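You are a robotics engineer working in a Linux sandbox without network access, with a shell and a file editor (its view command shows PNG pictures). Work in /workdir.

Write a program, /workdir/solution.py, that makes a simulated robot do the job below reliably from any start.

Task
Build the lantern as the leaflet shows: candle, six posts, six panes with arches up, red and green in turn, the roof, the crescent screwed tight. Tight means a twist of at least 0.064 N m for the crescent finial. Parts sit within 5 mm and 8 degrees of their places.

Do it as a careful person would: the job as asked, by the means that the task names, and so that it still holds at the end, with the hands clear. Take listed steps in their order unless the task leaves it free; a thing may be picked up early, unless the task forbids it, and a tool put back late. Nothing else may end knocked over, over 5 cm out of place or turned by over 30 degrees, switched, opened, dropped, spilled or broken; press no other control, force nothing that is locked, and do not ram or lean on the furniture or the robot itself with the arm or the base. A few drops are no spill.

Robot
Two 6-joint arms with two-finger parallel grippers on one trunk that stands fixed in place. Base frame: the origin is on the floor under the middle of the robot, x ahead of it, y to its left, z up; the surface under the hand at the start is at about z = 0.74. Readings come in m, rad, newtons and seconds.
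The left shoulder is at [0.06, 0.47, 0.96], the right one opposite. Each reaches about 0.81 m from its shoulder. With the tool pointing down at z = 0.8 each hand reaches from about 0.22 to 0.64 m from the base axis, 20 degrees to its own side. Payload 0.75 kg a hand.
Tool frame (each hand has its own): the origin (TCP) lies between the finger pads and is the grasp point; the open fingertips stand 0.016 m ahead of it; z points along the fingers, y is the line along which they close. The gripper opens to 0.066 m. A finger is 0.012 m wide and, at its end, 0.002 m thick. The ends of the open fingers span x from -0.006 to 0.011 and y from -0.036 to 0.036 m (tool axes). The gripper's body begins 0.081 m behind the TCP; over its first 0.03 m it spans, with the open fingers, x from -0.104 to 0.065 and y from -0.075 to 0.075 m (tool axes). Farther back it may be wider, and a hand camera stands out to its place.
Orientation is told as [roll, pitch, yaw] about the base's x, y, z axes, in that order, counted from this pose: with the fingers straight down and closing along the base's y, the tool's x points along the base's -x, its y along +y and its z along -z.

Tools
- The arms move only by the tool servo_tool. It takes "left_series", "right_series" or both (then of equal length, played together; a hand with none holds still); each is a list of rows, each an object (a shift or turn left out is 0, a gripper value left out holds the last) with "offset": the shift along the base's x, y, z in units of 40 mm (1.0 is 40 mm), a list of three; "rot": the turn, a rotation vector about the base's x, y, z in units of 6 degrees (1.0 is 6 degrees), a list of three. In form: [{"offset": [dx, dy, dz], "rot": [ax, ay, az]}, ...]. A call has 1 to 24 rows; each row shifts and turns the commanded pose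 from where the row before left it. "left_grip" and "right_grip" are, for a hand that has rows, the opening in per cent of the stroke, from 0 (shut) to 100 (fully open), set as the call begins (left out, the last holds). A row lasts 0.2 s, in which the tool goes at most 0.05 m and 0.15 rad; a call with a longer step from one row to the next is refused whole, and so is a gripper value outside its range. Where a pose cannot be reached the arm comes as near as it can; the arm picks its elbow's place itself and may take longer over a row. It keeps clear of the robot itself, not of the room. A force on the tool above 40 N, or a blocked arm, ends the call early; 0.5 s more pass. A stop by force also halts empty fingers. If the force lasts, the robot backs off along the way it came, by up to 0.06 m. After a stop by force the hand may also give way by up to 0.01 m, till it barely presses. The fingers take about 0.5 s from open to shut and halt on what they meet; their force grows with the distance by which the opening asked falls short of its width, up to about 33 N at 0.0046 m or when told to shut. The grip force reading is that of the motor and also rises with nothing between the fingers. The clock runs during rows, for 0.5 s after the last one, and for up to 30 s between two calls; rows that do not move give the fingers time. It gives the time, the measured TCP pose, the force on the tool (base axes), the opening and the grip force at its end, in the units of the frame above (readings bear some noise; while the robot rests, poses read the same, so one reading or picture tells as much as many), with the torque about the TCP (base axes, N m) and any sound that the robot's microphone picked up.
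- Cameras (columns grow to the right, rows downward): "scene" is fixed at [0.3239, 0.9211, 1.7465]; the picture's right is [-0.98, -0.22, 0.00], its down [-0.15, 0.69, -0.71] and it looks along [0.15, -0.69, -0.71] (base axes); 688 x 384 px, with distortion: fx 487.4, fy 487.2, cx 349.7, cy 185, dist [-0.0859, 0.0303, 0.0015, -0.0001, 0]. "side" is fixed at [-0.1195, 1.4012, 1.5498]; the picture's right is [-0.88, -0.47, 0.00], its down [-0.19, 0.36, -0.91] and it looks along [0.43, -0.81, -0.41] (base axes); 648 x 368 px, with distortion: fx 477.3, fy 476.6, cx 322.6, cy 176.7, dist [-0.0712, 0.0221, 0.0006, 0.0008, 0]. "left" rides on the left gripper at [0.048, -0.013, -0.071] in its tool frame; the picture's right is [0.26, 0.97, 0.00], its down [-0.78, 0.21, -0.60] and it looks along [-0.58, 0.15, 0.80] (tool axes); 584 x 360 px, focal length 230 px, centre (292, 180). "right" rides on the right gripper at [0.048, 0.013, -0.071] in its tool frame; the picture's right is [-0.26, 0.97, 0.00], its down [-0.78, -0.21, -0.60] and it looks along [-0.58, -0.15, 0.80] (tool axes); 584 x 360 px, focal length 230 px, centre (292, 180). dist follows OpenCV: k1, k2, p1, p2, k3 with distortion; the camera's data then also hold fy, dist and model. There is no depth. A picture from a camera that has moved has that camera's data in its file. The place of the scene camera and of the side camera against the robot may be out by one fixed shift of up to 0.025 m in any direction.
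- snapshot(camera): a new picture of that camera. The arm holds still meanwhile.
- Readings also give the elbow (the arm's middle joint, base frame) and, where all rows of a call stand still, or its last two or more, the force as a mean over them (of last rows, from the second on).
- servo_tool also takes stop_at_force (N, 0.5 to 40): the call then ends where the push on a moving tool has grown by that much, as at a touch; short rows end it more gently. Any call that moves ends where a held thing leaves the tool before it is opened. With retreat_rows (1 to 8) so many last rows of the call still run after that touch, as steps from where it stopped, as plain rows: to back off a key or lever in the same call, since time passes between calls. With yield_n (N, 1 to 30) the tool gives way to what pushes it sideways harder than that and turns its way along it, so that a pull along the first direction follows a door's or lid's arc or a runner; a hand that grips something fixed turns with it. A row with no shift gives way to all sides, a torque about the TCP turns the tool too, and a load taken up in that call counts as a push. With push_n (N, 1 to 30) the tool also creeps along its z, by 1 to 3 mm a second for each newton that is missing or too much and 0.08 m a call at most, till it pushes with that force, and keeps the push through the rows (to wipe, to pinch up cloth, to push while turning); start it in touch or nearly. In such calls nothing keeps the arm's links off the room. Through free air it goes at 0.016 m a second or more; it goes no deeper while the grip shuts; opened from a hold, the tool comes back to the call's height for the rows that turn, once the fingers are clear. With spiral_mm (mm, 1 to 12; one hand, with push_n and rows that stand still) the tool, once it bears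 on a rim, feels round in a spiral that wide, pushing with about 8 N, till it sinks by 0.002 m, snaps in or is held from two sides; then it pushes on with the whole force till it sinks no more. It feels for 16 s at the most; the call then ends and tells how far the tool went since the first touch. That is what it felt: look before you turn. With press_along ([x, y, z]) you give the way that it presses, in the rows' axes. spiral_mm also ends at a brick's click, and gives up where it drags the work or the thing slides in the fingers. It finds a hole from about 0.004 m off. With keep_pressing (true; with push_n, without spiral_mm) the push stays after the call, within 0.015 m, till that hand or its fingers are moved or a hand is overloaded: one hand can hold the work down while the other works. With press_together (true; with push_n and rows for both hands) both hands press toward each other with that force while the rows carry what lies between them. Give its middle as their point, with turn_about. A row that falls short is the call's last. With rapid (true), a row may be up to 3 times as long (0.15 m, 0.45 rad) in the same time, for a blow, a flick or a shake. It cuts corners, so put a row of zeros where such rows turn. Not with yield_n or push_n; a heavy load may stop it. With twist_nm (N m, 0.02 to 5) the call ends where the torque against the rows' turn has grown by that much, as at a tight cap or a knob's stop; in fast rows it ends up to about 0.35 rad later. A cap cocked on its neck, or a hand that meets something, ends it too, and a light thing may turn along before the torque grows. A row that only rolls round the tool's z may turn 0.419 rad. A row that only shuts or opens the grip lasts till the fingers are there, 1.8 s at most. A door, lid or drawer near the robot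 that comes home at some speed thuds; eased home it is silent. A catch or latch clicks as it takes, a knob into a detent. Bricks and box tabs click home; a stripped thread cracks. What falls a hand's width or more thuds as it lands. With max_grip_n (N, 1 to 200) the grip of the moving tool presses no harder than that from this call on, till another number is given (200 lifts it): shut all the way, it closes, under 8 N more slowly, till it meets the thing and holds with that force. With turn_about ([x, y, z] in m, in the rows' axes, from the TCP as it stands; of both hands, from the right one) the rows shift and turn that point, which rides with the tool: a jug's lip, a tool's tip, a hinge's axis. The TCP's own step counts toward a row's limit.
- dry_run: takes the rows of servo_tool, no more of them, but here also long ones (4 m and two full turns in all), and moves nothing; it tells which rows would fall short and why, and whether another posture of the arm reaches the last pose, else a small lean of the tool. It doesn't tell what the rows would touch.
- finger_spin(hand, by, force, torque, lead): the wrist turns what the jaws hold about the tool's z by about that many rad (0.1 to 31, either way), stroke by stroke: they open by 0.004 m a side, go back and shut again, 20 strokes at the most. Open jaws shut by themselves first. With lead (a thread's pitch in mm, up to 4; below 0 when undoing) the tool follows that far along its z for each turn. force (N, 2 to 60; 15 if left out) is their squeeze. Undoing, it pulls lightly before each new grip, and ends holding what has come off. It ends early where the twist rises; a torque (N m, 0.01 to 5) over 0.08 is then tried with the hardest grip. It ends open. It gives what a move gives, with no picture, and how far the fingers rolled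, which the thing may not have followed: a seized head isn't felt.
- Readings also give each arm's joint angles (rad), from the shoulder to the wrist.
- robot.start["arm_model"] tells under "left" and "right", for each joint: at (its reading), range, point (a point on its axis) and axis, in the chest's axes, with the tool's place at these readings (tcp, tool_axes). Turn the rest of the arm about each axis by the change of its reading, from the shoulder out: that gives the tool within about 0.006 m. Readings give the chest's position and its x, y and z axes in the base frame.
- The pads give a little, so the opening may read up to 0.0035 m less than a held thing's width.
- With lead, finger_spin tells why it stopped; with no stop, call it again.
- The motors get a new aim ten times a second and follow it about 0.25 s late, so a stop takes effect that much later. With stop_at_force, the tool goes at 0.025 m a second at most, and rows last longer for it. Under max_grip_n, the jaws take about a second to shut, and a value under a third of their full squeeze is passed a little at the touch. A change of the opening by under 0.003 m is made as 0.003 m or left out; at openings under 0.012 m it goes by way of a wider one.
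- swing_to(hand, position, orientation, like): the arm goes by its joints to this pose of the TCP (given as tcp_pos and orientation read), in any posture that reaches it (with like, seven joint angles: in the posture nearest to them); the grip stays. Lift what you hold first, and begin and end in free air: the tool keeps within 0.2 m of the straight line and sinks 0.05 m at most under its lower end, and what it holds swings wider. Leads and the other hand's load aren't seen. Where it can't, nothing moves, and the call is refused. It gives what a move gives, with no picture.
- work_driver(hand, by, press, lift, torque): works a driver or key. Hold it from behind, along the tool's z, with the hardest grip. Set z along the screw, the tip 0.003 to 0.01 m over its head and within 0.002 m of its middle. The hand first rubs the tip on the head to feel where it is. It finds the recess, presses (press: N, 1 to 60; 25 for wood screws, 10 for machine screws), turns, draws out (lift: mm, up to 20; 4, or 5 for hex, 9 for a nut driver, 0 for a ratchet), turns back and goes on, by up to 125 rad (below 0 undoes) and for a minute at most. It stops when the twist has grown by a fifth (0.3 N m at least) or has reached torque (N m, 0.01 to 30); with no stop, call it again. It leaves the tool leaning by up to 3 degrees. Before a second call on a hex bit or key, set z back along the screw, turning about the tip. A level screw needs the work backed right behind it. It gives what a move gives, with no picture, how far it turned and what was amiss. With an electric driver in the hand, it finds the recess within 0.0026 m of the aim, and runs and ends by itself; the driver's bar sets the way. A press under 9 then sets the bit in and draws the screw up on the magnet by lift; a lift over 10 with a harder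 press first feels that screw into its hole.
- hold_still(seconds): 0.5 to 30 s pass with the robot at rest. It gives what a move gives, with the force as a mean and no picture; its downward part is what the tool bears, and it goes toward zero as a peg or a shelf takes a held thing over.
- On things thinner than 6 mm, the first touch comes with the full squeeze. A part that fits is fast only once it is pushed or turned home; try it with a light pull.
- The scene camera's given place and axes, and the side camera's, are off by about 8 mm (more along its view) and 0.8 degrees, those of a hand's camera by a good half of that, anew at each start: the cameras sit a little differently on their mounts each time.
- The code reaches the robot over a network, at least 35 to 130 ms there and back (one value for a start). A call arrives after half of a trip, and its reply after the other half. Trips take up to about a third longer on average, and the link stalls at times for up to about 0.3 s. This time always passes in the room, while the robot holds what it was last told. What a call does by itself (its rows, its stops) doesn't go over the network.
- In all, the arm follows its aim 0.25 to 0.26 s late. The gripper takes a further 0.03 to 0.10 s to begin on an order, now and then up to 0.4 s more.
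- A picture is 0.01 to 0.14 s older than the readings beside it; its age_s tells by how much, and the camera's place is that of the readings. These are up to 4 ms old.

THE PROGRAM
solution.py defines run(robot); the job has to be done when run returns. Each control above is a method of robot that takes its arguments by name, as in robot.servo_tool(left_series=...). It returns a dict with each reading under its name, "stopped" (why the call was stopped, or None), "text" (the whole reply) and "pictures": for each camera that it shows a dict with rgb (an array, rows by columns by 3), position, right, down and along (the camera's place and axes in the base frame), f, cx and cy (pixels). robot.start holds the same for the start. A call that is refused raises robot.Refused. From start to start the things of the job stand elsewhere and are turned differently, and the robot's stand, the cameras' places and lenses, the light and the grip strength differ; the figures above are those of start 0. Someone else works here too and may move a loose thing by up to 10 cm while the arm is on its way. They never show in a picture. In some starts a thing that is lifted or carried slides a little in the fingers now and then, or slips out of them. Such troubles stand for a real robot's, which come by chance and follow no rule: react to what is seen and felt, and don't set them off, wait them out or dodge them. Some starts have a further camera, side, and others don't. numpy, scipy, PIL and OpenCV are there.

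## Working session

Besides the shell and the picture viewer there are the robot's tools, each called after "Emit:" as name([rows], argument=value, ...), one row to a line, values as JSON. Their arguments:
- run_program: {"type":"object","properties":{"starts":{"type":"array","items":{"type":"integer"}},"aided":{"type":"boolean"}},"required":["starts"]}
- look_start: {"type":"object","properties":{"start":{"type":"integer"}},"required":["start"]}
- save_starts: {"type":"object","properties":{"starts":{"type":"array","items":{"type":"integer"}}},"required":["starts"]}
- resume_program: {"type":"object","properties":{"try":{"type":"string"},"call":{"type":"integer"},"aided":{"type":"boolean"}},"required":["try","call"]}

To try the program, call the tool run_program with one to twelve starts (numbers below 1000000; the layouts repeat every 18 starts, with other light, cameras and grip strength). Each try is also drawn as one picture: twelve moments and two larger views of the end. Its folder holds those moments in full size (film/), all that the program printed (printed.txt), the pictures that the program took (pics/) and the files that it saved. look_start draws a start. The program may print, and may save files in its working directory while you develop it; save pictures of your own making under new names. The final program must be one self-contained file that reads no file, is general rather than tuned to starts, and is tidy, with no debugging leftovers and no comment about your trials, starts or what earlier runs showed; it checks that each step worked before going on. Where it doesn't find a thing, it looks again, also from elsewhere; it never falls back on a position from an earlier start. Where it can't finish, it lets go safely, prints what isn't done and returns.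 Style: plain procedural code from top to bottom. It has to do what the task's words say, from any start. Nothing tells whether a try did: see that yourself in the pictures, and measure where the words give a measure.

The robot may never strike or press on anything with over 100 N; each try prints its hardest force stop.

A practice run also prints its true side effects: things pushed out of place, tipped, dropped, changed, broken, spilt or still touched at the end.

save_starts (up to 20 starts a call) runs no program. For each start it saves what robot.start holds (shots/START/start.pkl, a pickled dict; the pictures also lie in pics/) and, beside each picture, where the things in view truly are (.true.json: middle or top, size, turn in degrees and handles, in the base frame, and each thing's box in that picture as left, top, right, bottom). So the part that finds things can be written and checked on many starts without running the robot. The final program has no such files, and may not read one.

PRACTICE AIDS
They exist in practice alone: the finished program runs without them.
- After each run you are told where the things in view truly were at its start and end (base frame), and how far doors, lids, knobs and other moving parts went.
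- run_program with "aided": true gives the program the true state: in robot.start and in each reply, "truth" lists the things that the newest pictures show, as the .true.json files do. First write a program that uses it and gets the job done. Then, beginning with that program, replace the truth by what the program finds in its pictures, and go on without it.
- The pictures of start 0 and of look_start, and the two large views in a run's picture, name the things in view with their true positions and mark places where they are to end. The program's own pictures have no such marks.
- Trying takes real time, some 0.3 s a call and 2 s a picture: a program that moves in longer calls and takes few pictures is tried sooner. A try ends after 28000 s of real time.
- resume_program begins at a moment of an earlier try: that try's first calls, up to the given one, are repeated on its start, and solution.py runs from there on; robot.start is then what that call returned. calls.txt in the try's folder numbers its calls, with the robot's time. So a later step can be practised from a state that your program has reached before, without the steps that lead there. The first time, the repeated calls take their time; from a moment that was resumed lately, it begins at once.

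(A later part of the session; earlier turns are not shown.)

```bash
cd /workdir; cat src/30_belief* src/40_vision*
```

```text
# ---------------------------------------------------------------- the belief
# Frames form a tree: mat and hands at the root, cameras on the hands, parts on the mat, in a
# hand or on the base. Each has six uncertain numbers; each arm has six joint offsets more.

FRAMES = {}
ARMS = {}
BELIEF = SimpleNamespace()
WOBBLE = np.array([0.0004] * 3 + [0.0025] * 3)  # what joint offsets leave unexplained of a hand's pose


def spread(along, around):
    return np.r_[np.broadcast_to(along, 3), np.broadcast_to(around, 3)]


def new_slot(sigmas):
    size = len(BELIEF.cov)
    BELIEF.cov = np.pad(BELIEF.cov, (0, 6))
    BELIEF.cov[size:, size:] = np.diag(np.square(sigmas))
    return slice(size, size + 6)


def add_frame(name, parent, local, sigmas, kind=None):
    FRAMES[name] = SimpleNamespace(parent=parent, local=local, slot=new_slot(sigmas), kind=kind, home=(parent, local), sighting=(0, 0))


def reset_belief():
    FRAMES.clear()
    BELIEF.cov = np.zeros((0, 0))
    BELIEF.random = np.random.default_rng(0)
    BELIEF.mat_outline, BELIEF.moves = None, 0
    add_frame("mat", None, shift(0.45, 0, 0.752), spread((0, 0, 0.004), (0.002, 0.002, 0)))
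    for hand in HANDS:
        ARMS[hand] = SimpleNamespace(offsets=np.zeros(6), slot=new_slot(np.full(6, 0.035)), joints=None, palm="palm")
        add_frame(hand + " stand", None, np.eye(4), spread(0.001, 0))
        add_frame(hand, hand + " stand", np.eye(4), WOBBLE)
        add_frame(hand + " camera", hand, camera_mount(hand), spread((0.004, 0.004, 0.008), 0.008))


def locate(name):
    """A frame's pose in the base frame, and how that pose moves with the belief's numbers."""
    if name is None:
        return np.eye(4), np.zeros((6, len(BELIEF.cov)))
    frame = FRAMES[name]
    world, slopes = locate(frame.parent)
    if name in ARMS:
        tool, points, axes = arm_chain(name, ARMS[name].joints + ARMS[name].offsets)
        slopes[:, ARMS[name].slot] = np.c_[np.cross(points, axes), axes].T
        world = world @ tool
    world = world @ frame.local
    slopes[:, frame.slot] = adjoint(world)
    return world, slopes


def where(name):
    return locate(name)[0]


def relate(name, origin):
    """A frame's pose in another frame, and how it moves, in its own axes, with the belief's numbers."""
    (world, slopes), (origin_world, origin_slopes) = locate(name), locate(origin)
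    return inverse(origin_world) @ world, adjoint(inverse(world)) @ (slopes - origin_slopes)


def doubt(name, origin):
    """The covariance of a frame's pose against another frame."""
    slopes = relate(name, origin)[1]
    return slopes @ BELIEF.cov @ slopes.T


def learn(name, origin, weight, pull):
    """Kalman update with a measured step of a frame against another: its weight matrix and weight times step."""
    slopes = relate(name, origin)[1]
    shared = BELIEF.cov @ slopes.T
    gain = shared @ np.linalg.inv(np.eye(6) + weight @ slopes @ shared)
    change = gain @ pull
    cov = BELIEF.cov - gain @ weight @ shared.T
    BELIEF.cov = (cov + cov.T) / 2 + np.diag(np.square(0.04 * change))  # a large step is not quite linear
    for frame in FRAMES.values():
        frame.local = frame.local @ from_step(change[frame.slot])
    for arm in ARMS.values():
        arm.offsets = arm.offsets + change[arm.slot]


def assume(name, origin, local, sigmas):
    """Takes it as known, to within sigmas, that a frame has this pose in another."""
    weight = np.diag(1 / np.square(sigmas))
    learn(name, origin, weight, weight @ to_step(inverse(relate(name, origin)[0]) @ local))


def loosen(name, sigmas, pivot=np.eye(4)):
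    """Allows for a thing having moved by about so much along and round the axes of a pose in its frame."""
    slot, root = FRAMES[name].slot, adjoint(pivot) * sigmas
    BELIEF.cov[slot, slot] += root @ root.T


def slack(name, size):
    """The covariance of a thing having moved by about this size, in the ways that its support allows."""
    frame, shape = FRAMES[name], shape_of(name)
    if frame.parent in HANDS:
        pivot, sigmas = inverse(frame.local), (1, 0.03, 1, 0.3, 15, 0.3)
    elif frame.parent == "mat":
        pivot = inverse(frame.local) @ pose(apply(frame.local, shape.centre))
        sigmas = (1, 1, 0.05, 0.5, 0.5, 0.6 / shape.radius)
    else:
        pivot, sigmas = np.eye(4), (0.3, 0.3, 0.5, 8, 8, 4)
    root = adjoint(pivot) * sigmas * size
    return root @ root.T


def slacken(name, size):
    slot = FRAMES[name].slot
    BELIEF.cov[slot, slot] += slack(name, size)


def put(name, parent, local, sigmas):
    """Forgets what was known of a frame and gives it a new pose."""
    frame = FRAMES[name]
    frame.parent, frame.local = parent, local
    BELIEF.cov[frame.slot] = BELIEF.cov[:, frame.slot] = 0
    loosen(name, sigmas)


def attach(name, parent):
    """From now on the frame rides with another parent."""
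    frame = FRAMES[name]
    frame.local, slopes = relate(name, parent)
    frame.parent = parent
    BELIEF.cov[frame.slot] = slopes @ BELIEF.cov
    BELIEF.cov[:, frame.slot] = BELIEF.cov @ slopes.T


def note_joints(hand, joints):
    """Takes a new reading of an arm; the farther it has moved, the less holds of its last wobble."""
    arm, frame = ARMS[hand], FRAMES[hand]
    if arm.joints is not None:
        kept = np.exp(-np.abs(joints - arm.joints) @ (2.5, 2.5, 1.5, 1, 1, 0.5))
        frame.local = from_step(kept * to_step(frame.local))
        BELIEF.cov[frame.slot] *= kept
        BELIEF.cov[:, frame.slot] *= kept
        loosen(hand, WOBBLE * np.sqrt(1 - kept ** 2))
    arm.joints = joints


def things():
    """The names of the things whose place is known."""
    return [name for name, frame in FRAMES.items() if frame.kind and any(rides_on(name, root) for root in ("mat", *HANDS))]


def rides_on(name, ancestor):
    parent = FRAMES[name].parent
    return parent is not None and (parent == ancestor or rides_on(parent, ancestor))


def held_by(hand):
    return next((name for name in things() if FRAMES[name].parent == hand), None)


def shape_of(name):
    return fingers_shape(round(ARMS[name].opening, 4)) if name in ARMS else SHAPES[FRAMES[name].kind]


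def arm_parts(hand, joints, opening):
    """An arm's shapes with their poses, fingers first, for these readings."""
    tool, points, axes = arm_chain(hand, joints + ARMS[hand].offsets)
    tool = FRAMES[hand + " stand"].local @ tool @ FRAMES[hand].local
    parts = [(fingers_shape(round(opening, 4)), tool), (SHAPES[ARMS[hand].palm], tool)]
    for start, end in ((points[2], points[4]), (points[1], points[2])):
        along = unit(end - start)
        parts.append((SHAPES["limb"], pose(start, np.c_[np.cross(axes[1], along), axes[1], along])))
    return parts


# ---------------------------------------------------------------- fitting shapes to pictures

PICTURE_NOISE = np.array([0.00015] * 3 + [0.0008] * 3)  # of a camera's pose, anew in each picture
GOOD_FIT = 0.5
NUDGE = 0.004  # how far a thing may have moved unnoticed and still be fitted


def new_shot(hand, picture):
    shot = SimpleNamespace(hand=hand, camera=hand + " camera", joints=ARMS[hand].joints, time=BELIEF.moves, rgb=picture["rgb"],
                           focal=picture["f"], centre=np.array([picture["cx"], picture["cy"]]) - 0.5,
                           size=np.array(picture["rgb"].shape[1::-1]))
    shot.image = cv2.GaussianBlur(np.sqrt(shot.rgb.astype(np.float32) / 255), (0, 0), 0.5)
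    return shot


def project(shot, points):
    return shot.focal * points[..., :2] / np.maximum(points[..., 2:], 1e-3) + shot.centre


def in_picture(shot, points, border=4):
    pixels = project(shot, points)
    return (points[..., 2] > 0.02) & ((pixels > border) & (pixels < shot.size - 1 - border)).all(-1)


def hidden(shape, points, eye, margin):
    """Which points lie behind the shape's solids, grown by the margin; all in the shape's frame."""
    result = np.zeros(len(points), bool)
    rays = unit(points - eye)
    near = length(np.cross(shape.centre - eye, rays)) < shape.radius + 2 * abs(margin)
    if near.any():
        planes = shape.planes.transpose(1, 0, 2)
        at_point = planes[..., :3] @ points[near].T.astype(np.float32) + (planes[..., 3:] - np.float32(margin))
        closing = (planes[..., :3] @ eye + planes[..., 3] - margin).astype(np.float32)[..., None] - at_point
        crossing = -at_point / np.where(closing == 0, np.float32(1e-9), closing)
        enter, leave = np.where(closing < 0, crossing, 0).max(0), np.where(closing >= 0, crossing, 1).min(0)
        result[near] = (np.maximum(enter, 0) < np.minimum(leave, 1)).any(0)
    return result


def edges_from(shape, eye):
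    """A shape's edge points together with the outlines of its round walls as seen from the eye."""
    centres, radii, slopes = shape.rounds[:, :3], shape.rounds[:, 3], shape.rounds[:, 4]
    toward = eye - centres
    cosine = (radii + slopes * toward[:, 2]) / np.maximum(length(toward[:, :2]), 1e-6)
    rows = [shape.edges]
    for side in (-1, 1):
        angle = heading(toward.T) + side * np.arccos(np.clip(cosine, -1, 1))
        outward = np.c_[np.cos(angle), np.sin(angle), 0 * angle]
        outline = np.c_[centres + radii[:, None] * outward, unit(Z + slopes[:, None] * outward), np.zeros((len(angle), 6))]
        rows.append(outline[np.abs(cosine) < 0.95])
    return np.vstack(rows)


def scenery(hand, name):
    """What may hide a thing from a hand's camera, but for that hand: each shape with its pose and a margin."""
    other = OTHER[hand]
    return ([(shape, frame, 0.001) for shape, frame in arm_parts(other, ARMS[other].joints, ARMS[other].opening)]
            + [(shape_of(thing), where(thing), 0.0006) for thing in things() if thing != name])


def obstacles(shot, name):
    """All that may hide a thing in a shot, in the camera's frame."""
    camera = inverse(where(shot.camera))
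    fingers = [] if name == shot.hand else [(shape_of(shot.hand), where(shot.hand), 0.0006)]
    return [(shape, camera @ frame, margin) for shape, frame, margin in fingers + scenery(shot.hand, name)]


def unhidden(points, blockers):
    """Which points, given in the camera's frame, no blocker hides."""
    free = np.ones(len(points), bool)
    for shape, frame, margin in blockers:
        back = inverse(frame)
        free[free] = ~hidden(shape, apply(back, points[free]), back[:3, 3], margin)
    return free


def visible_edges(shot, shape, seen, blockers):
    """The edge points in view with the shape at a pose in the camera's frame, and how each should look."""
    back = inverse(seen)
    eye = back[:3, 3]
    rows = edges_from(shape, eye)
    rays = unit(rows[:, :3] - eye)
    grazing = rows[:, 9:].any(1) & (np.abs((np.cross(rows[:, 3:6], rows[:, 6:9]) * rays).sum(1)) < 0.3)
    rows = rows[in_picture(shot, apply(seen, rows[:, :3])) & (length(np.cross(rows[:, 3:6], rays)) > 0.25) & ~grazing]
    rows = rows[~hidden(shape, rows[:, :3], eye, -0.00025)]
    rows = rows[unhidden(apply(seen, rows[:, :3]), blockers)]
    points, near = rows[:, :3], apply(seen, rows[:, :3])
    pixels = project(shot, near)
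    normals = unit(project(shot, apply(seen, points + 1e-4 * rows[:, 3:6])) - pixels)[:, ::-1] * (-1, 1)
    aside = np.c_[normals, 0 * normals[:, 0]] * near[:, 2:] * 1.2 / shot.focal
    ahead, behind = (hidden(shape, apply(back, 3 * (near + side * aside)), eye, 0) for side in (1, -1))
    inward = ahead.astype(int) - behind
    marked = rows[:, 9:].any(1)
    leftward = np.sign(((project(shot, apply(seen, points + 1e-4 * rows[:, 6:9])) - pixels) * normals).sum(1))
    contrast = np.where(marked[:, None], leftward[:, None] * rows[:, 9:], np.outer(inward, CONTRAST[shape.colour]))
    push = np.c_[normals, -(normals * near[:, :2]).sum(1) / near[:, 2]] * shot.focal / near[:, 2:] @ seen[:3, :3]
    return SimpleNamespace(points=points, pixels=pixels, normals=normals, inward=inward, marked=marked, contrast=contrast,
                           slopes=np.c_[push, np.cross(points, push)])


def sample(image, pixels):
    flat = pixels.reshape(len(pixels), -1, 2).astype(np.float32)
    values = cv2.remap(image, flat[..., 0], flat[..., 1], cv2.INTER_CUBIC, borderMode=cv2.BORDER_REPLICATE)
    return values.reshape(pixels.shape[:-1] + image.shape[2:])


def edge_peaks(shot, edges, reach):
    """For each edge point, the best colour steps within reach pixels across it: their offsets and worth."""
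    offsets = np.arange(-reach - 1, reach + 1.01, 0.5)
    across, along = edges.normals[:, None, None], edges.normals[:, None, None, ::-1] * (-1, 1)
    colours = sample(shot.image, edges.pixels[:, None, None] + offsets[:, None, None] * across
                     + np.array([[-1], [0], [1]]) * along).mean(2)
    steps = colours[:, 2:] - colours[:, :-2]
    agreement = (steps[:, 1:-1] @ edges.contrast[:, :, None])[..., 0]
    worth = np.where(edges.contrast.any(1)[:, None], np.clip(0.25 + 25 * agreement, 0.1, 1.5), 0.5)
    worth = np.where(edges.marked[:, None], np.where(agreement > 0, 1.0, 0.02), worth)
    before, here, after = (length(steps)[:, part] for part in (slice(-2), slice(1, -1), slice(2, None)))
    worth = np.where((here >= before) & (here > after) & (here > 0.02), worth * np.minimum(here / 0.15, 1), 0)
    places = offsets[2:-2] + 0.25 * np.clip((before - after) / np.minimum(before - 2 * here + after, -1e-9), -1, 1)
    best = np.argsort(-worth, axis=1)[:, :8]
    return np.take_along_axis(places, best, 1), np.take_along_axis(worth, best, 1)


def search_step(slopes, places, worth, cov, reach):
    """An annealed random search for the step, of this covariance, that lays the edge points on peaks."""
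    root = np.linalg.cholesky(cov + 1e-14 * np.eye(6))
    _, strengths, directions = np.linalg.svd(slopes @ root / np.sqrt(len(slopes)), full_matrices=False)
    effect = (slopes @ root @ directions.T).astype(np.float32)
    grid = np.arange(-reach, reach + 0.01, 0.25, dtype=np.float32)
    rows = np.arange(len(slopes)) * len(grid)
    tries, width = np.zeros((1, len(strengths))), 1.0
    for blur in (4, 3, 2.2, 1.6, 1.2, 0.9, 0.7):
        if blur > reach / 2:
            continue
        near = np.exp(-0.5 * np.square((grid - places[:, :, None].astype(np.float32)) / blur))
        reward = np.log1p(6 * (worth[:, :, None].astype(np.float32) * near).max(1))
        reward[:, [0, -1]] = 0
        for _ in range(2):
            jumps = BELIEF.random.normal(size=(400, len(strengths))) * width * BELIEF.random.uniform(0.2, 1, (400, 1))
            tries = np.vstack([tries, tries[BELIEF.random.integers(len(tries), size=400)] + jumps])
            cells = np.clip(((tries.astype(np.float32) @ effect.T + reach) * 4 + 0.5).astype(np.int32), 0, len(grid) - 1)
            scores = reward.ravel()[rows + cells].sum(1) - 1.5 * np.square(tries).sum(1)
            tries = tries[np.argsort(-scores)[:30]]
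            width = np.minimum(0.7, 0.8 * blur / np.maximum(strengths, 1e-9))
    return root @ directions.T @ tries[0]


def fit_shape(shot, shape, expected, cov, blockers):
    """Fits a shape near its expected pose in the camera's frame; None if too little of it is in view."""
    prior = np.linalg.inv(cov + 1e-12 * np.eye(6))
    seen, reach = expected, None
    while reach != 3:
        edges = visible_edges(shot, shape, seen, blockers)
        slopes = edges.slopes
        if len(slopes) < 12:
            return None
        scatter = np.sqrt(np.mean(((slopes @ cov) * slopes).sum(1)))
        reach = int(np.clip(2 + 3 * scatter, 5, 24)) if reach is None else 6 if reach > 9 else 3
        places, worth = edge_peaks(shot, edges, reach)
        so_far, step = to_step(inverse(expected) @ seen), np.zeros(6)
        if reach > 3:
            window = np.linalg.inv(prior + slopes.T @ slopes / len(slopes) / (reach / 2) ** 2)
            step = search_step(slopes, places, worth, window, reach)
        for blur in (1, 1, 0.8, 0.7, 0.7, 0.7):
            likely = worth * np.exp(-0.5 * np.square((places - (slopes @ step)[:, None]) / blur))
            gaps = places[np.arange(len(places)), likely.argmax(1)]
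            trust = likely.max(1) / (likely.max(1) + 0.1)
            weight = slopes.T @ (trust[:, None] * slopes)
            step = np.linalg.solve(weight + prior, slopes.T @ (trust * gaps) - prior @ so_far)
        seen = seen @ from_step(step)
    return SimpleNamespace(seen=seen, edges=edges, trust=trust, gaps=gaps - slopes @ step, quality=trust.mean(), weight=weight,
                           pull=slopes.T @ (trust * (gaps + slopes @ so_far)), step=so_far + step,
                           surprise=np.sqrt((so_far + step) @ prior @ (so_far + step)))


def fit_floor(name):
    """The covariance that no fit gets below: a shape is only so true, and a held thing gives in the pads."""
    frame = FRAMES[name]
    give = adjoint(inverse(frame.local)) * (0, 0.0002, 0, 0.006, 0, 0.006) * (frame.parent in HANDS)
    return np.diag(np.square(spread(0.0001, 0.001))) + give @ give.T


def fit_thing(shot, name, moved=0.0):
    """Fits a thing where the belief expects it, allowing for it having moved by about so much."""
    cov = doubt(name, shot.camera) + fit_floor(name) + (slack(name, moved) if moved else 0)
    return fit_shape(shot, shape_of(name), relate(name, shot.camera)[0], cov, obstacles(shot, name))


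def accept(shot, name, fit):
    floor = np.linalg.inv(np.eye(6) + fit.weight @ fit_floor(name))
    learn(name, shot.camera, floor @ fit.weight, floor @ fit.pull)


def merit(fit):
    """A fit's quality, less something for resting on few points or lying far from what was expected."""
    return 0.0 if fit is None else fit.quality - 2 / len(fit.trust) - 0.02 * max(0, fit.surprise - 3) ** 2


def see(shot, name):
    """Corrects the belief by a shot, if the thing shows in it at or near its expected place.

    A poorer view than one taken at the same time cannot claim that the thing has moved.
    """
    fit, nudged = fit_thing(shot, name), fit_thing(shot, name, NUDGE)
    time, points = FRAMES[name].sighting
    if nudged and (shot.time, len(nudged.trust)) > (time, 0.8 * points) and merit(nudged) - 0.04 - 4 / len(nudged.trust) > merit(fit):
        fit = nudged
    log_fit(shot, name, fit, fit is nudged)
    if merit(fit) < GOOD_FIT:
        return False
    if fit is nudged:
        slacken(name, NUDGE)
    accept(shot, name, fit)
    FRAMES[name].sighting = max((time, points), (shot.time, len(fit.trust)))
    return True
```

```bash
cd /workdir; cat src/50_motion* src/55_paths* src/60_views*
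```

```text
# ---------------------------------------------------------------- moving the arms

LINK = SimpleNamespace()
FULL_OPENING = 0.066
ROW_SHIFT, ROW_TURN = 0.04, np.radians(6)  # the units of a row
FINGERS_DOWN = np.diag([-1.0, 1, -1])  # the tool's axes at orientation zero
PLAY = np.array([0.002, 0.003, 0.006, 0.0025, 0.003, 0.003])  # how far a joint's command leads it, for friction
SHOULDER_PLAY, SHOULDER_SAG = 0.035, -0.056  # more of that, and the lead for the arm's weight, for each metre of reach
LEAST_STEP = np.array([0.0005, 0.001, 0.001, 0.002, 0.001, 0.002])  # a joint is not asked for less


class Trouble(Exception):
    """A step did not go as planned."""


class NoPath(Trouble):
    """An arm cannot get to a pose without touching something."""


def take_readings(reply):
    LINK.reply = reply
    BELIEF.moves += 1
    for hand, arm in ARMS.items():
        axes = Rotation.from_euler("xyz", reply[hand + "_orientation"]).as_matrix() @ FINGERS_DOWN
        note_joints(hand, arm_joints(hand, pose(reply[hand + "_tcp_pos"], axes)))
        arm.opening = reply[hand + "_gripper_width"]


def connect(robot):
    LINK.robot, LINK.lenses = robot, {}
    reset_belief()
    take_readings(robot.start)
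    for hand, arm in ARMS.items():
        arm.sag, arm.aim = np.zeros(6), arm.joints
        LINK.lenses[hand] = new_shot(hand, robot.start["pictures"][hand])


def joints_for(hand, tool):
    """The readings at which the tool truly has this pose."""
    frame = FRAMES[hand]
    return arm_joints(hand, inverse(FRAMES[frame.parent].local) @ tool @ inverse(frame.local)) - ARMS[hand].offsets


def tool_at(hand, joints):
    frame = FRAMES[hand]
    return FRAMES[frame.parent].local @ arm_chain(hand, joints + ARMS[hand].offsets)[0] @ frame.local


def balance(hand, joints):
    """The command that bears an arm's weight in a posture, and the play that friction leaves round it."""
    reach = np.eye(6)[1] * length((arm_chain(hand, joints)[1][4] - SHOULDER[hand])[:2])
    return joints + ARMS[hand].sag + SHOULDER_SAG * reach, PLAY + SHOULDER_PLAY * reach


def rows_to(hand, aim):
    """The rows that take an arm's command to new joint angles."""
    arm = ARMS[hand]
    before, after, arm.aim = arm_chain(hand, arm.aim)[0], arm_chain(hand, aim)[0], aim
    offset, rotation = after[:3, 3] - before[:3, 3], turn_vector(after[:3, :3] @ before[:3, :3].T)
    count = 1 + int(max(length(offset) / 0.049, length(rotation) / 0.148))
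    return count * [{"offset": (offset / count / ROW_SHIFT).tolist(), "rot": (rotation / count / ROW_TURN).tolist()}]


def swing(hand, joints):
    """Goes to a posture by the joints, which also makes the arm's command exactly known."""
    arm, tool = ARMS[hand], arm_chain(hand, joints)[0]
    like = np.insert(joints * (-SIDE[hand], 1, 1, -SIDE[hand], 1, -SIDE[hand]), 2, 0)
    orientation = Rotation.from_matrix(tool[:3, :3] @ FINGERS_DOWN).as_euler("xyz")
    take_readings(LINK.robot.swing_to(hand=hand, position=tool[:3, 3].tolist(), orientation=orientation.tolist(), like=like.tolist()))
    arm.aim = joints


def servo(hand, rows, opening=None, **options):
    """Plays rows; a stop on the way is trouble, and leaves the arm's command to be set anew."""
    arm = ARMS[hand]
    if opening is not None:
        options[hand + "_grip"] = 100 * min(opening / FULL_OPENING, 1)
    for first in range(0, len(rows), 24):
        take_readings(LINK.robot.servo_tool(**{hand + "_series": rows[first:first + 24]}, **options))
        if reason := LINK.reply["stopped"]:
            arm.aim = arm.sent = arm.joints
            with suppress(LINK.robot.Refused):
                swing(hand, balance(hand, arm.joints)[0])
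            raise Trouble(reason)


def follow(hand, path, learning=0.4, **options):
    """Goes through joint readings, one to a row, with each joint's command leading it by its friction.

    A share of how far the joints end behind the path is added to the commands of later moves.
    """
    arm = ARMS[hand]
    reached, way, rows = arm.joints, np.zeros(6), []
    for joints in path:
        moves = np.abs(joints - reached) > LEAST_STEP
        way, reached = np.where(moves, np.sign(joints - reached), way), np.where(moves, joints, reached)
        middle, play = balance(hand, reached)
        rows += rows_to(hand, middle + np.where(way == 0, np.clip(arm.aim - middle, -play, play), way * play))
    arm.sent = reached
    servo(hand, rows + [{}], **options)
    if learning and np.abs(reached - arm.joints).max() > 0.12:
        raise Trouble(f"the {hand} arm did not get where it was sent")
    arm.sag = arm.sag + learning * np.abs(way) * (reached - arm.joints)


def straight_path(hand, start, goal, speed):
    """Joint readings, a row apart, on the straight line between two tool poses."""
    step = to_step(inverse(start) @ goal)
    count = 1 + int(max(length(step[:3]) / (0.2 * speed), length(step[3:]) / min(0.13, 1.5 * speed)))
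    return [joints_for(hand, start @ from_step(step * part)) for part in np.arange(1, count + 1) / count]


def joint_path(hand, start, goal, speed, row_turn=0.135):
    """Joint readings, a row apart, with all joints turning evenly."""
    parts = np.linspace(0, 1, 9)
    tools = [arm_chain(hand, start + part * (goal - start))[0] for part in parts]
    steps = np.array([to_step(inverse(before) @ after) for before, after in zip(tools, tools[1:])])
    rows = np.r_[0, np.cumsum(np.maximum(length(steps[:, :3]) / (0.2 * speed), length(steps[:, 3:]) / row_turn))]
    count = 1 + int(rows[-1])
    return [start + part * (goal - start) for part in np.interp(np.arange(1, count + 1) / count * rows[-1], rows, parts)]


def move_straight(hand, goal, speed=0.06, **options):
    path = straight_path(hand, where(hand), goal, speed)
    if path[-1][2] < 0.4 or np.abs(np.diff([ARMS[hand].joints] + path, axis=0)).max() > 0.6:
        raise Trouble(f"the {hand} arm cannot go straight there")
    follow(hand, path, **options)


def settle(hand, goal, tip, tolerance, speed=0.04):
    """Goes straight to a pose in free air, and again while a point that rides with the tool misses its place there."""
    for _ in range(3):
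        move_straight(hand, goal, speed, learning=0.8)
        if length(apply(goal, tip) - apply(where(hand), tip)) < tolerance:
            break


def push_to(hand, goal, speed=0.03, learning=0):
    """Takes the command straight on to a pose, from where it was last sent, whatever the tool may touch."""
    follow(hand, straight_path(hand, tool_at(hand, ARMS[hand].sent), goal, speed), learning)


def relax(hand):
    """Takes the command to where it holds the arm as it stands, pressing on nothing."""
    arm = ARMS[hand]
    arm.sent = arm.joints
    servo(hand, rows_to(hand, balance(hand, arm.joints)[0]) + [{}])


def sideways(hand, tip, step):
    """The turns of waist and wrist that move a point which rides with the tool by a level step."""
    arm = ARMS[hand]
    _, points, axes = arm_chain(hand, arm.joints + arm.offsets)
    effects = np.cross(axes, apply(where(hand), tip) - points)[[0, 4], :2]
    waist, wrist = np.linalg.lstsq(effects.T, step[:2], rcond=0.1)[0]
    return np.array([waist, 0, 0, 0, wrist, 0])


def line_up(hand, goal, tip, tolerance, tries=4):
    """Nudges waist and wrist till a point that rides with the tool is plumb with its place at the goal."""
    for _ in range(tries):
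        miss = (apply(goal, tip) - apply(where(hand), tip))[:2]
        if length(miss) < tolerance:
            break
        follow(hand, [ARMS[hand].joints + sideways(hand, tip, miss)])


def set_grip(hand, opening, **options):
    servo(hand, [{}], opening, **options)


def take_shot(hand):
    loosen(hand, PICTURE_NOISE)
    return new_shot(hand, LINK.robot.snapshot(camera=hand)["pictures"][hand])


def look(hand, *names):
    """Takes a picture and corrects the belief of these things; returns those that it showed."""
    shot = take_shot(hand)
    return [name for name in names if see(shot, name)]


# ---------------------------------------------------------------- room to move

LOWEST_JOINTS = np.array([-2.9, -1.7, 0.5, -2.4, 0.3, -2.9])
HIGHEST_JOINTS = np.array([2.9, 1.15, 2.7, 2.4, 2.1, 2.9])
LONGEST_REACH = 0.592  # from the shoulder to the wrist
ROOMY = 0.03  # a gap larger than this counts as this
PARKED = {hand: np.array([-0.25 * SIDE[hand], -0.45, 1.75, 0, 1.5, 0]) for hand in HANDS}


def strain(joints):
    """How awkward a posture is: a stretched elbow and a straight wrist make the arm's moves scatter."""
    if (joints < LOWEST_JOINTS).any() or (joints > HIGHEST_JOINTS).any():
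        return np.inf
    return (8 * max(0, 1.2 - joints[2]) ** 2 + 4 * max(0, 0.7 - joints[4]) ** 2
            + 0.15 * joints[3] ** 2 + 0.02 * joints[5] ** 2)


def depth_gap(shape, frame, points):
    """About how near some points come to a shape's solids; below zero inside them."""
    local = apply(inverse(frame), points)
    local = local[length(local - shape.centre) < shape.radius + ROOMY]
    if not len(local):
        return ROOMY
    planes = shape.planes.transpose(1, 0, 2)
    return float((planes[..., :3] @ local.T.astype(np.float32) + planes[..., 3:]).max(0).min())


def pack(parts, floor=-np.inf):
    """A room: shapes with their poses, above a floor."""
    return SimpleNamespace(parts=parts, cloud=np.vstack([apply(frame, shape.cloud) for shape, frame in parts]),
                           centres=np.array([apply(frame, shape.centre) for shape, frame in parts]),
                           radii=np.array([shape.radius for shape, _ in parts]), floor=floor)


def surroundings(hand, ignore=()):
    """All that a hand and its load could run into: the things, the mat and the other arm."""
    other = OTHER[hand]
    parts = [(shape_of(name), where(name)) for name in things() if name not in ignore and not rides_on(name, hand)]
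    if other not in ignore:
        parts += arm_parts(other, ARMS[other].joints, ARMS[other].opening)
    if BELIEF.mat_outline is not None:
        right, left = sorted(sorted(BELIEF.mat_outline, key=lambda corner: corner[0])[2:], key=lambda corner: corner[1])
        parts.append((SHAPES["leaflet"], where("mat") @ shift(*(left + right) / 2) @ spin(Z, heading(left - right) - np.pi / 2)))
    return pack(parts + [(SHAPES["stand"], np.eye(4))], where("mat")[2, 3])


def load_of(hand):
    """What a hand holds: shapes with their poses in the tool's frame."""
    return [(shape_of(name), relate(name, hand)[0]) for name in things() if rides_on(name, hand)]


def gap(parts, room):
    """The least gap between some shapes and the room round them."""
    least = ROOMY
    for shape, frame in parts:
        vertices = apply(frame, shape.vertices)
        least = min(least, vertices[:, 2].min() - room.floor)
        near = np.flatnonzero(length(room.centres - apply(frame, shape.centre)) < room.radii + shape.radius + ROOMY)
        if len(near):
            least = min(least, depth_gap(shape, frame, room.cloud), *(depth_gap(*room.parts[index], vertices) for index in near))
    return least


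def hand_parts(tool, opening):
    return [(fingers_shape(round(opening, 4)), tool), (SHAPES["palm"], tool)]


def arm_gap(hand, joints, opening, room, load=()):
    parts = arm_parts(hand, joints, opening)
    return gap(parts[:3] + [(shape, parts[0][1] @ local) for shape, local in load], room)


def ways_out(hand, joints):
    """Postures by which an arm may get away from one: above it, behind it, toward the shoulder and to the sides."""
    tool = tool_at(hand, joints)
    inward = unit((SHOULDER[hand] - tool[:3, 3]) * (1, 1, 0))
    steps = [Z * height for height in (0.03, 0.06, 0.1, 0.14, 0.19, 0.25)] + [-tool[:3, 2] * back for back in (0.05, 0.1, 0.16)]
    steps += [way * far + Z * height for way in (inward, np.cross(Z, inward), np.cross(inward, Z))
              for far, height in ((0.06, 0.01), (0.12, 0.06), (0.15, 0.2))]
    for step in steps:
        wrist = tool[:3, 3] + step - WRIST_TO_TCP * tool[:3, 2] - SHOULDER[hand]
        excess = max(0, length(wrist[:2]) - np.sqrt(max(0.04, LONGEST_REACH ** 2 - wrist[2] ** 2)))
        yield np.clip(joints_for(hand, pose(step - unit(wrist * (1, 1, 0)) * excess) @ tool), LOWEST_JOINTS, HIGHEST_JOINTS)


def plan_path(hand, goal, opening):
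    """The shortest path by some postures that keeps a margin, or near its ends as much as they do; else None."""
    room, load, start = surroundings(hand), load_of(hand), ARMS[hand].joints
    ends = [(tool_at(hand, joints)[:3, 3], arm_gap(hand, joints, opening, room, load)) for joints in (start, goal)]

    def is_free(joints, margin):
        place = tool_at(hand, joints)[:3, 3]
        return arm_gap(hand, joints, opening, room, load) >= min(margin, *(there - 0.002 + 0.12 * length(place - end) for end, there in ends))

    @lru_cache(maxsize=None)
    def is_clear(first, second, margin):
        probes = joint_path(hand, stops[first], stops[second], 0.06, 0.06)[::-1]
        return all(is_free(probe, margin) for skip in range(5) for probe in probes[skip::5])

    stops = np.array([start, goal, PARKED[hand], *ways_out(hand, start), *ways_out(hand, goal)])
    places = np.array([tool_at(hand, joints)[:3, 3] for joints in stops])
    for margin in (0.028, 0.018, 0.009):
        costs = 0.04 + length(places - places[:, None]) + 0.1 * np.abs(stops - stops[:, None]).max(-1)
        costs[:, [not is_free(joints, margin) for joints in stops]] = 0
        while (before := dijkstra(costs, indices=0, return_predecessors=True)[1])[1] >= 0:
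            legs = [(before[1], 1)]
            while legs[0][0]:
                legs.insert(0, (before[legs[0][0]], legs[0][0]))
            blocked = next((leg for leg in legs if not is_clear(*leg, margin)), None)
            if blocked is None:
                speeds = [0.2 if length(places[first] - places[second]) > 0.12 else 0.12 for first, second in legs]
                return [joints for (first, second), speed in zip(legs, speeds)
                        for joints in joint_path(hand, stops[first], stops[second], speed) + [stops[second]]]
            costs[blocked] = 0
    return None


def travel(hand, joints, opening=None):
    """Takes an arm to a posture; an idle arm that is in the way is parked first."""
    arm, other = ARMS[hand], OTHER[hand]
    if np.abs(joints - arm.joints).max() < 0.01 and opening is None:
        return
    widest = max(arm.opening, opening or 0)
    can_yield = not held_by(other) and joints is not PARKED[hand]
    if can_yield and arm_gap(hand, joints, widest, pack(arm_parts(other, ARMS[other].joints, FULL_OPENING)), load_of(hand)) < 0.025:
        park(other)
    path = plan_path(hand, joints, widest)
    if path is None and can_yield:
        park(other)
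        path = plan_path(hand, joints, widest)
    if path is None:
        raise NoPath(f"no free path for the {hand} arm")
    follow(hand, path, 0.6, opening=opening)


def park(hand):
    travel(hand, PARKED[hand])


# ---------------------------------------------------------------- choosing where to look from


def tool_axes(azimuth, lean, roll=0.0):
    """Fingers leaning from straight down toward an azimuth; unrolled, the camera is on their near side."""
    return turn(Z * azimuth) @ turn(-Y * lean) @ FINGERS_DOWN @ turn(Z * roll)


def viewpoint(hand, point, distance, axes, pixel=(0, -70)):
    """The tool's pose, of these axes, that puts a point at a pixel counted from the picture's centre."""
    mount = FRAMES[hand + " camera"].local
    ray = axes @ mount[:3, :3] @ unit(np.r_[pixel, LINK.lenses[hand].focal])
    return pose(point - distance * ray - axes @ mount[:3, 3], axes)


def view_error(hand, tool, name, around):
    """About how far off a thing would be fitted, were the open hand at this pose."""
    shape, camera = shape_of(name), inverse(tool @ FRAMES[hand + " camera"].local)
    blockers = [(part, camera @ frame, margin) for part, frame, margin in [(fingers_shape(FULL_OPENING), tool, 0.002)] + around]
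    slopes = visible_edges(LINK.lenses[hand], shape, camera @ where(name), blockers).slopes
    if len(slopes) < 25:
        return 0.01
    cov = np.linalg.inv(slopes.T @ slopes * min(1, 100 / len(slopes)) + np.diag(spread(0.002, 0.03) ** -2.0))
    arms = np.concatenate([np.broadcast_to(np.eye(3), (len(shape.vertices), 3, 3)),
                           np.cross(np.eye(3), shape.vertices[:, None]).transpose(0, 2, 1)], 2)
    return np.sqrt(np.einsum("nij,jk,nik", arms, cov, arms) / len(arms))


def best_view(hand, names, avoid=()):
    """The posture from which a free hand sees these things best, unlike those to avoid; None if there is none."""
    random, room, arm = BELIEF.random, surroundings(hand), ARMS[hand]
    point = apply(where(names[0]), shape_of(names[0]).centre)
    around = [scenery(hand, name) for name in names]
    options = []
    for index in range(400):
        axes = tool_axes(heading(point - SHOULDER[hand]) + random.normal(0, 0.7), random.uniform(-0.2, 1.0), random.normal(0, 0.9))
        tool = viewpoint(hand, point, random.uniform(0.13, 0.3), axes, random.uniform((-90, -110), (90, -20)))
        tool = tool if index else where(hand)
        joints = joints_for(hand, tool)
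        if (strain(joints) > 2 or any(np.abs(joints - old).max() < 0.5 for old in avoid)
                or arm_gap(hand, joints, FULL_OPENING, room) < 0.025):
            continue
        errors = [view_error(hand, tool, name, blockers) for name, blockers in zip(names, around)]
        if errors[0] < 0.01:
            effort = 0.06 * np.abs(joints - arm.joints).max() + 0.1 * bool(index)
            options.append((np.log(errors[0] + 0.5 * sum(errors[1:])) + effort, index, joints))
        if len(options) == 40:
            break
    return min(options)[2] if options else None


def inspect(hand, *names, tries=2):
    """Looks at things with a free hand, from elsewhere till the first one shows; returns those that were seen."""
    used, seen = [], set()
    while tries and names[0] not in seen and len(used) < 5:
        used.append(best_view(hand, names, used))
        if used[-1] is None:
            break
        with suppress(NoPath):
            travel(hand, used[-1], FULL_OPENING if ARMS[hand].opening < 0.06 else None)
            seen.update(look(hand, *names[::-1]))
            tries -= 1
    return seen


def nearer_hand(name):
    """The free hand whose shoulder is nearer to a thing."""
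    return min((hand for hand in HANDS if not held_by(hand)), key=lambda hand: length(where(name)[:3, 3] - SHOULDER[hand]))
```

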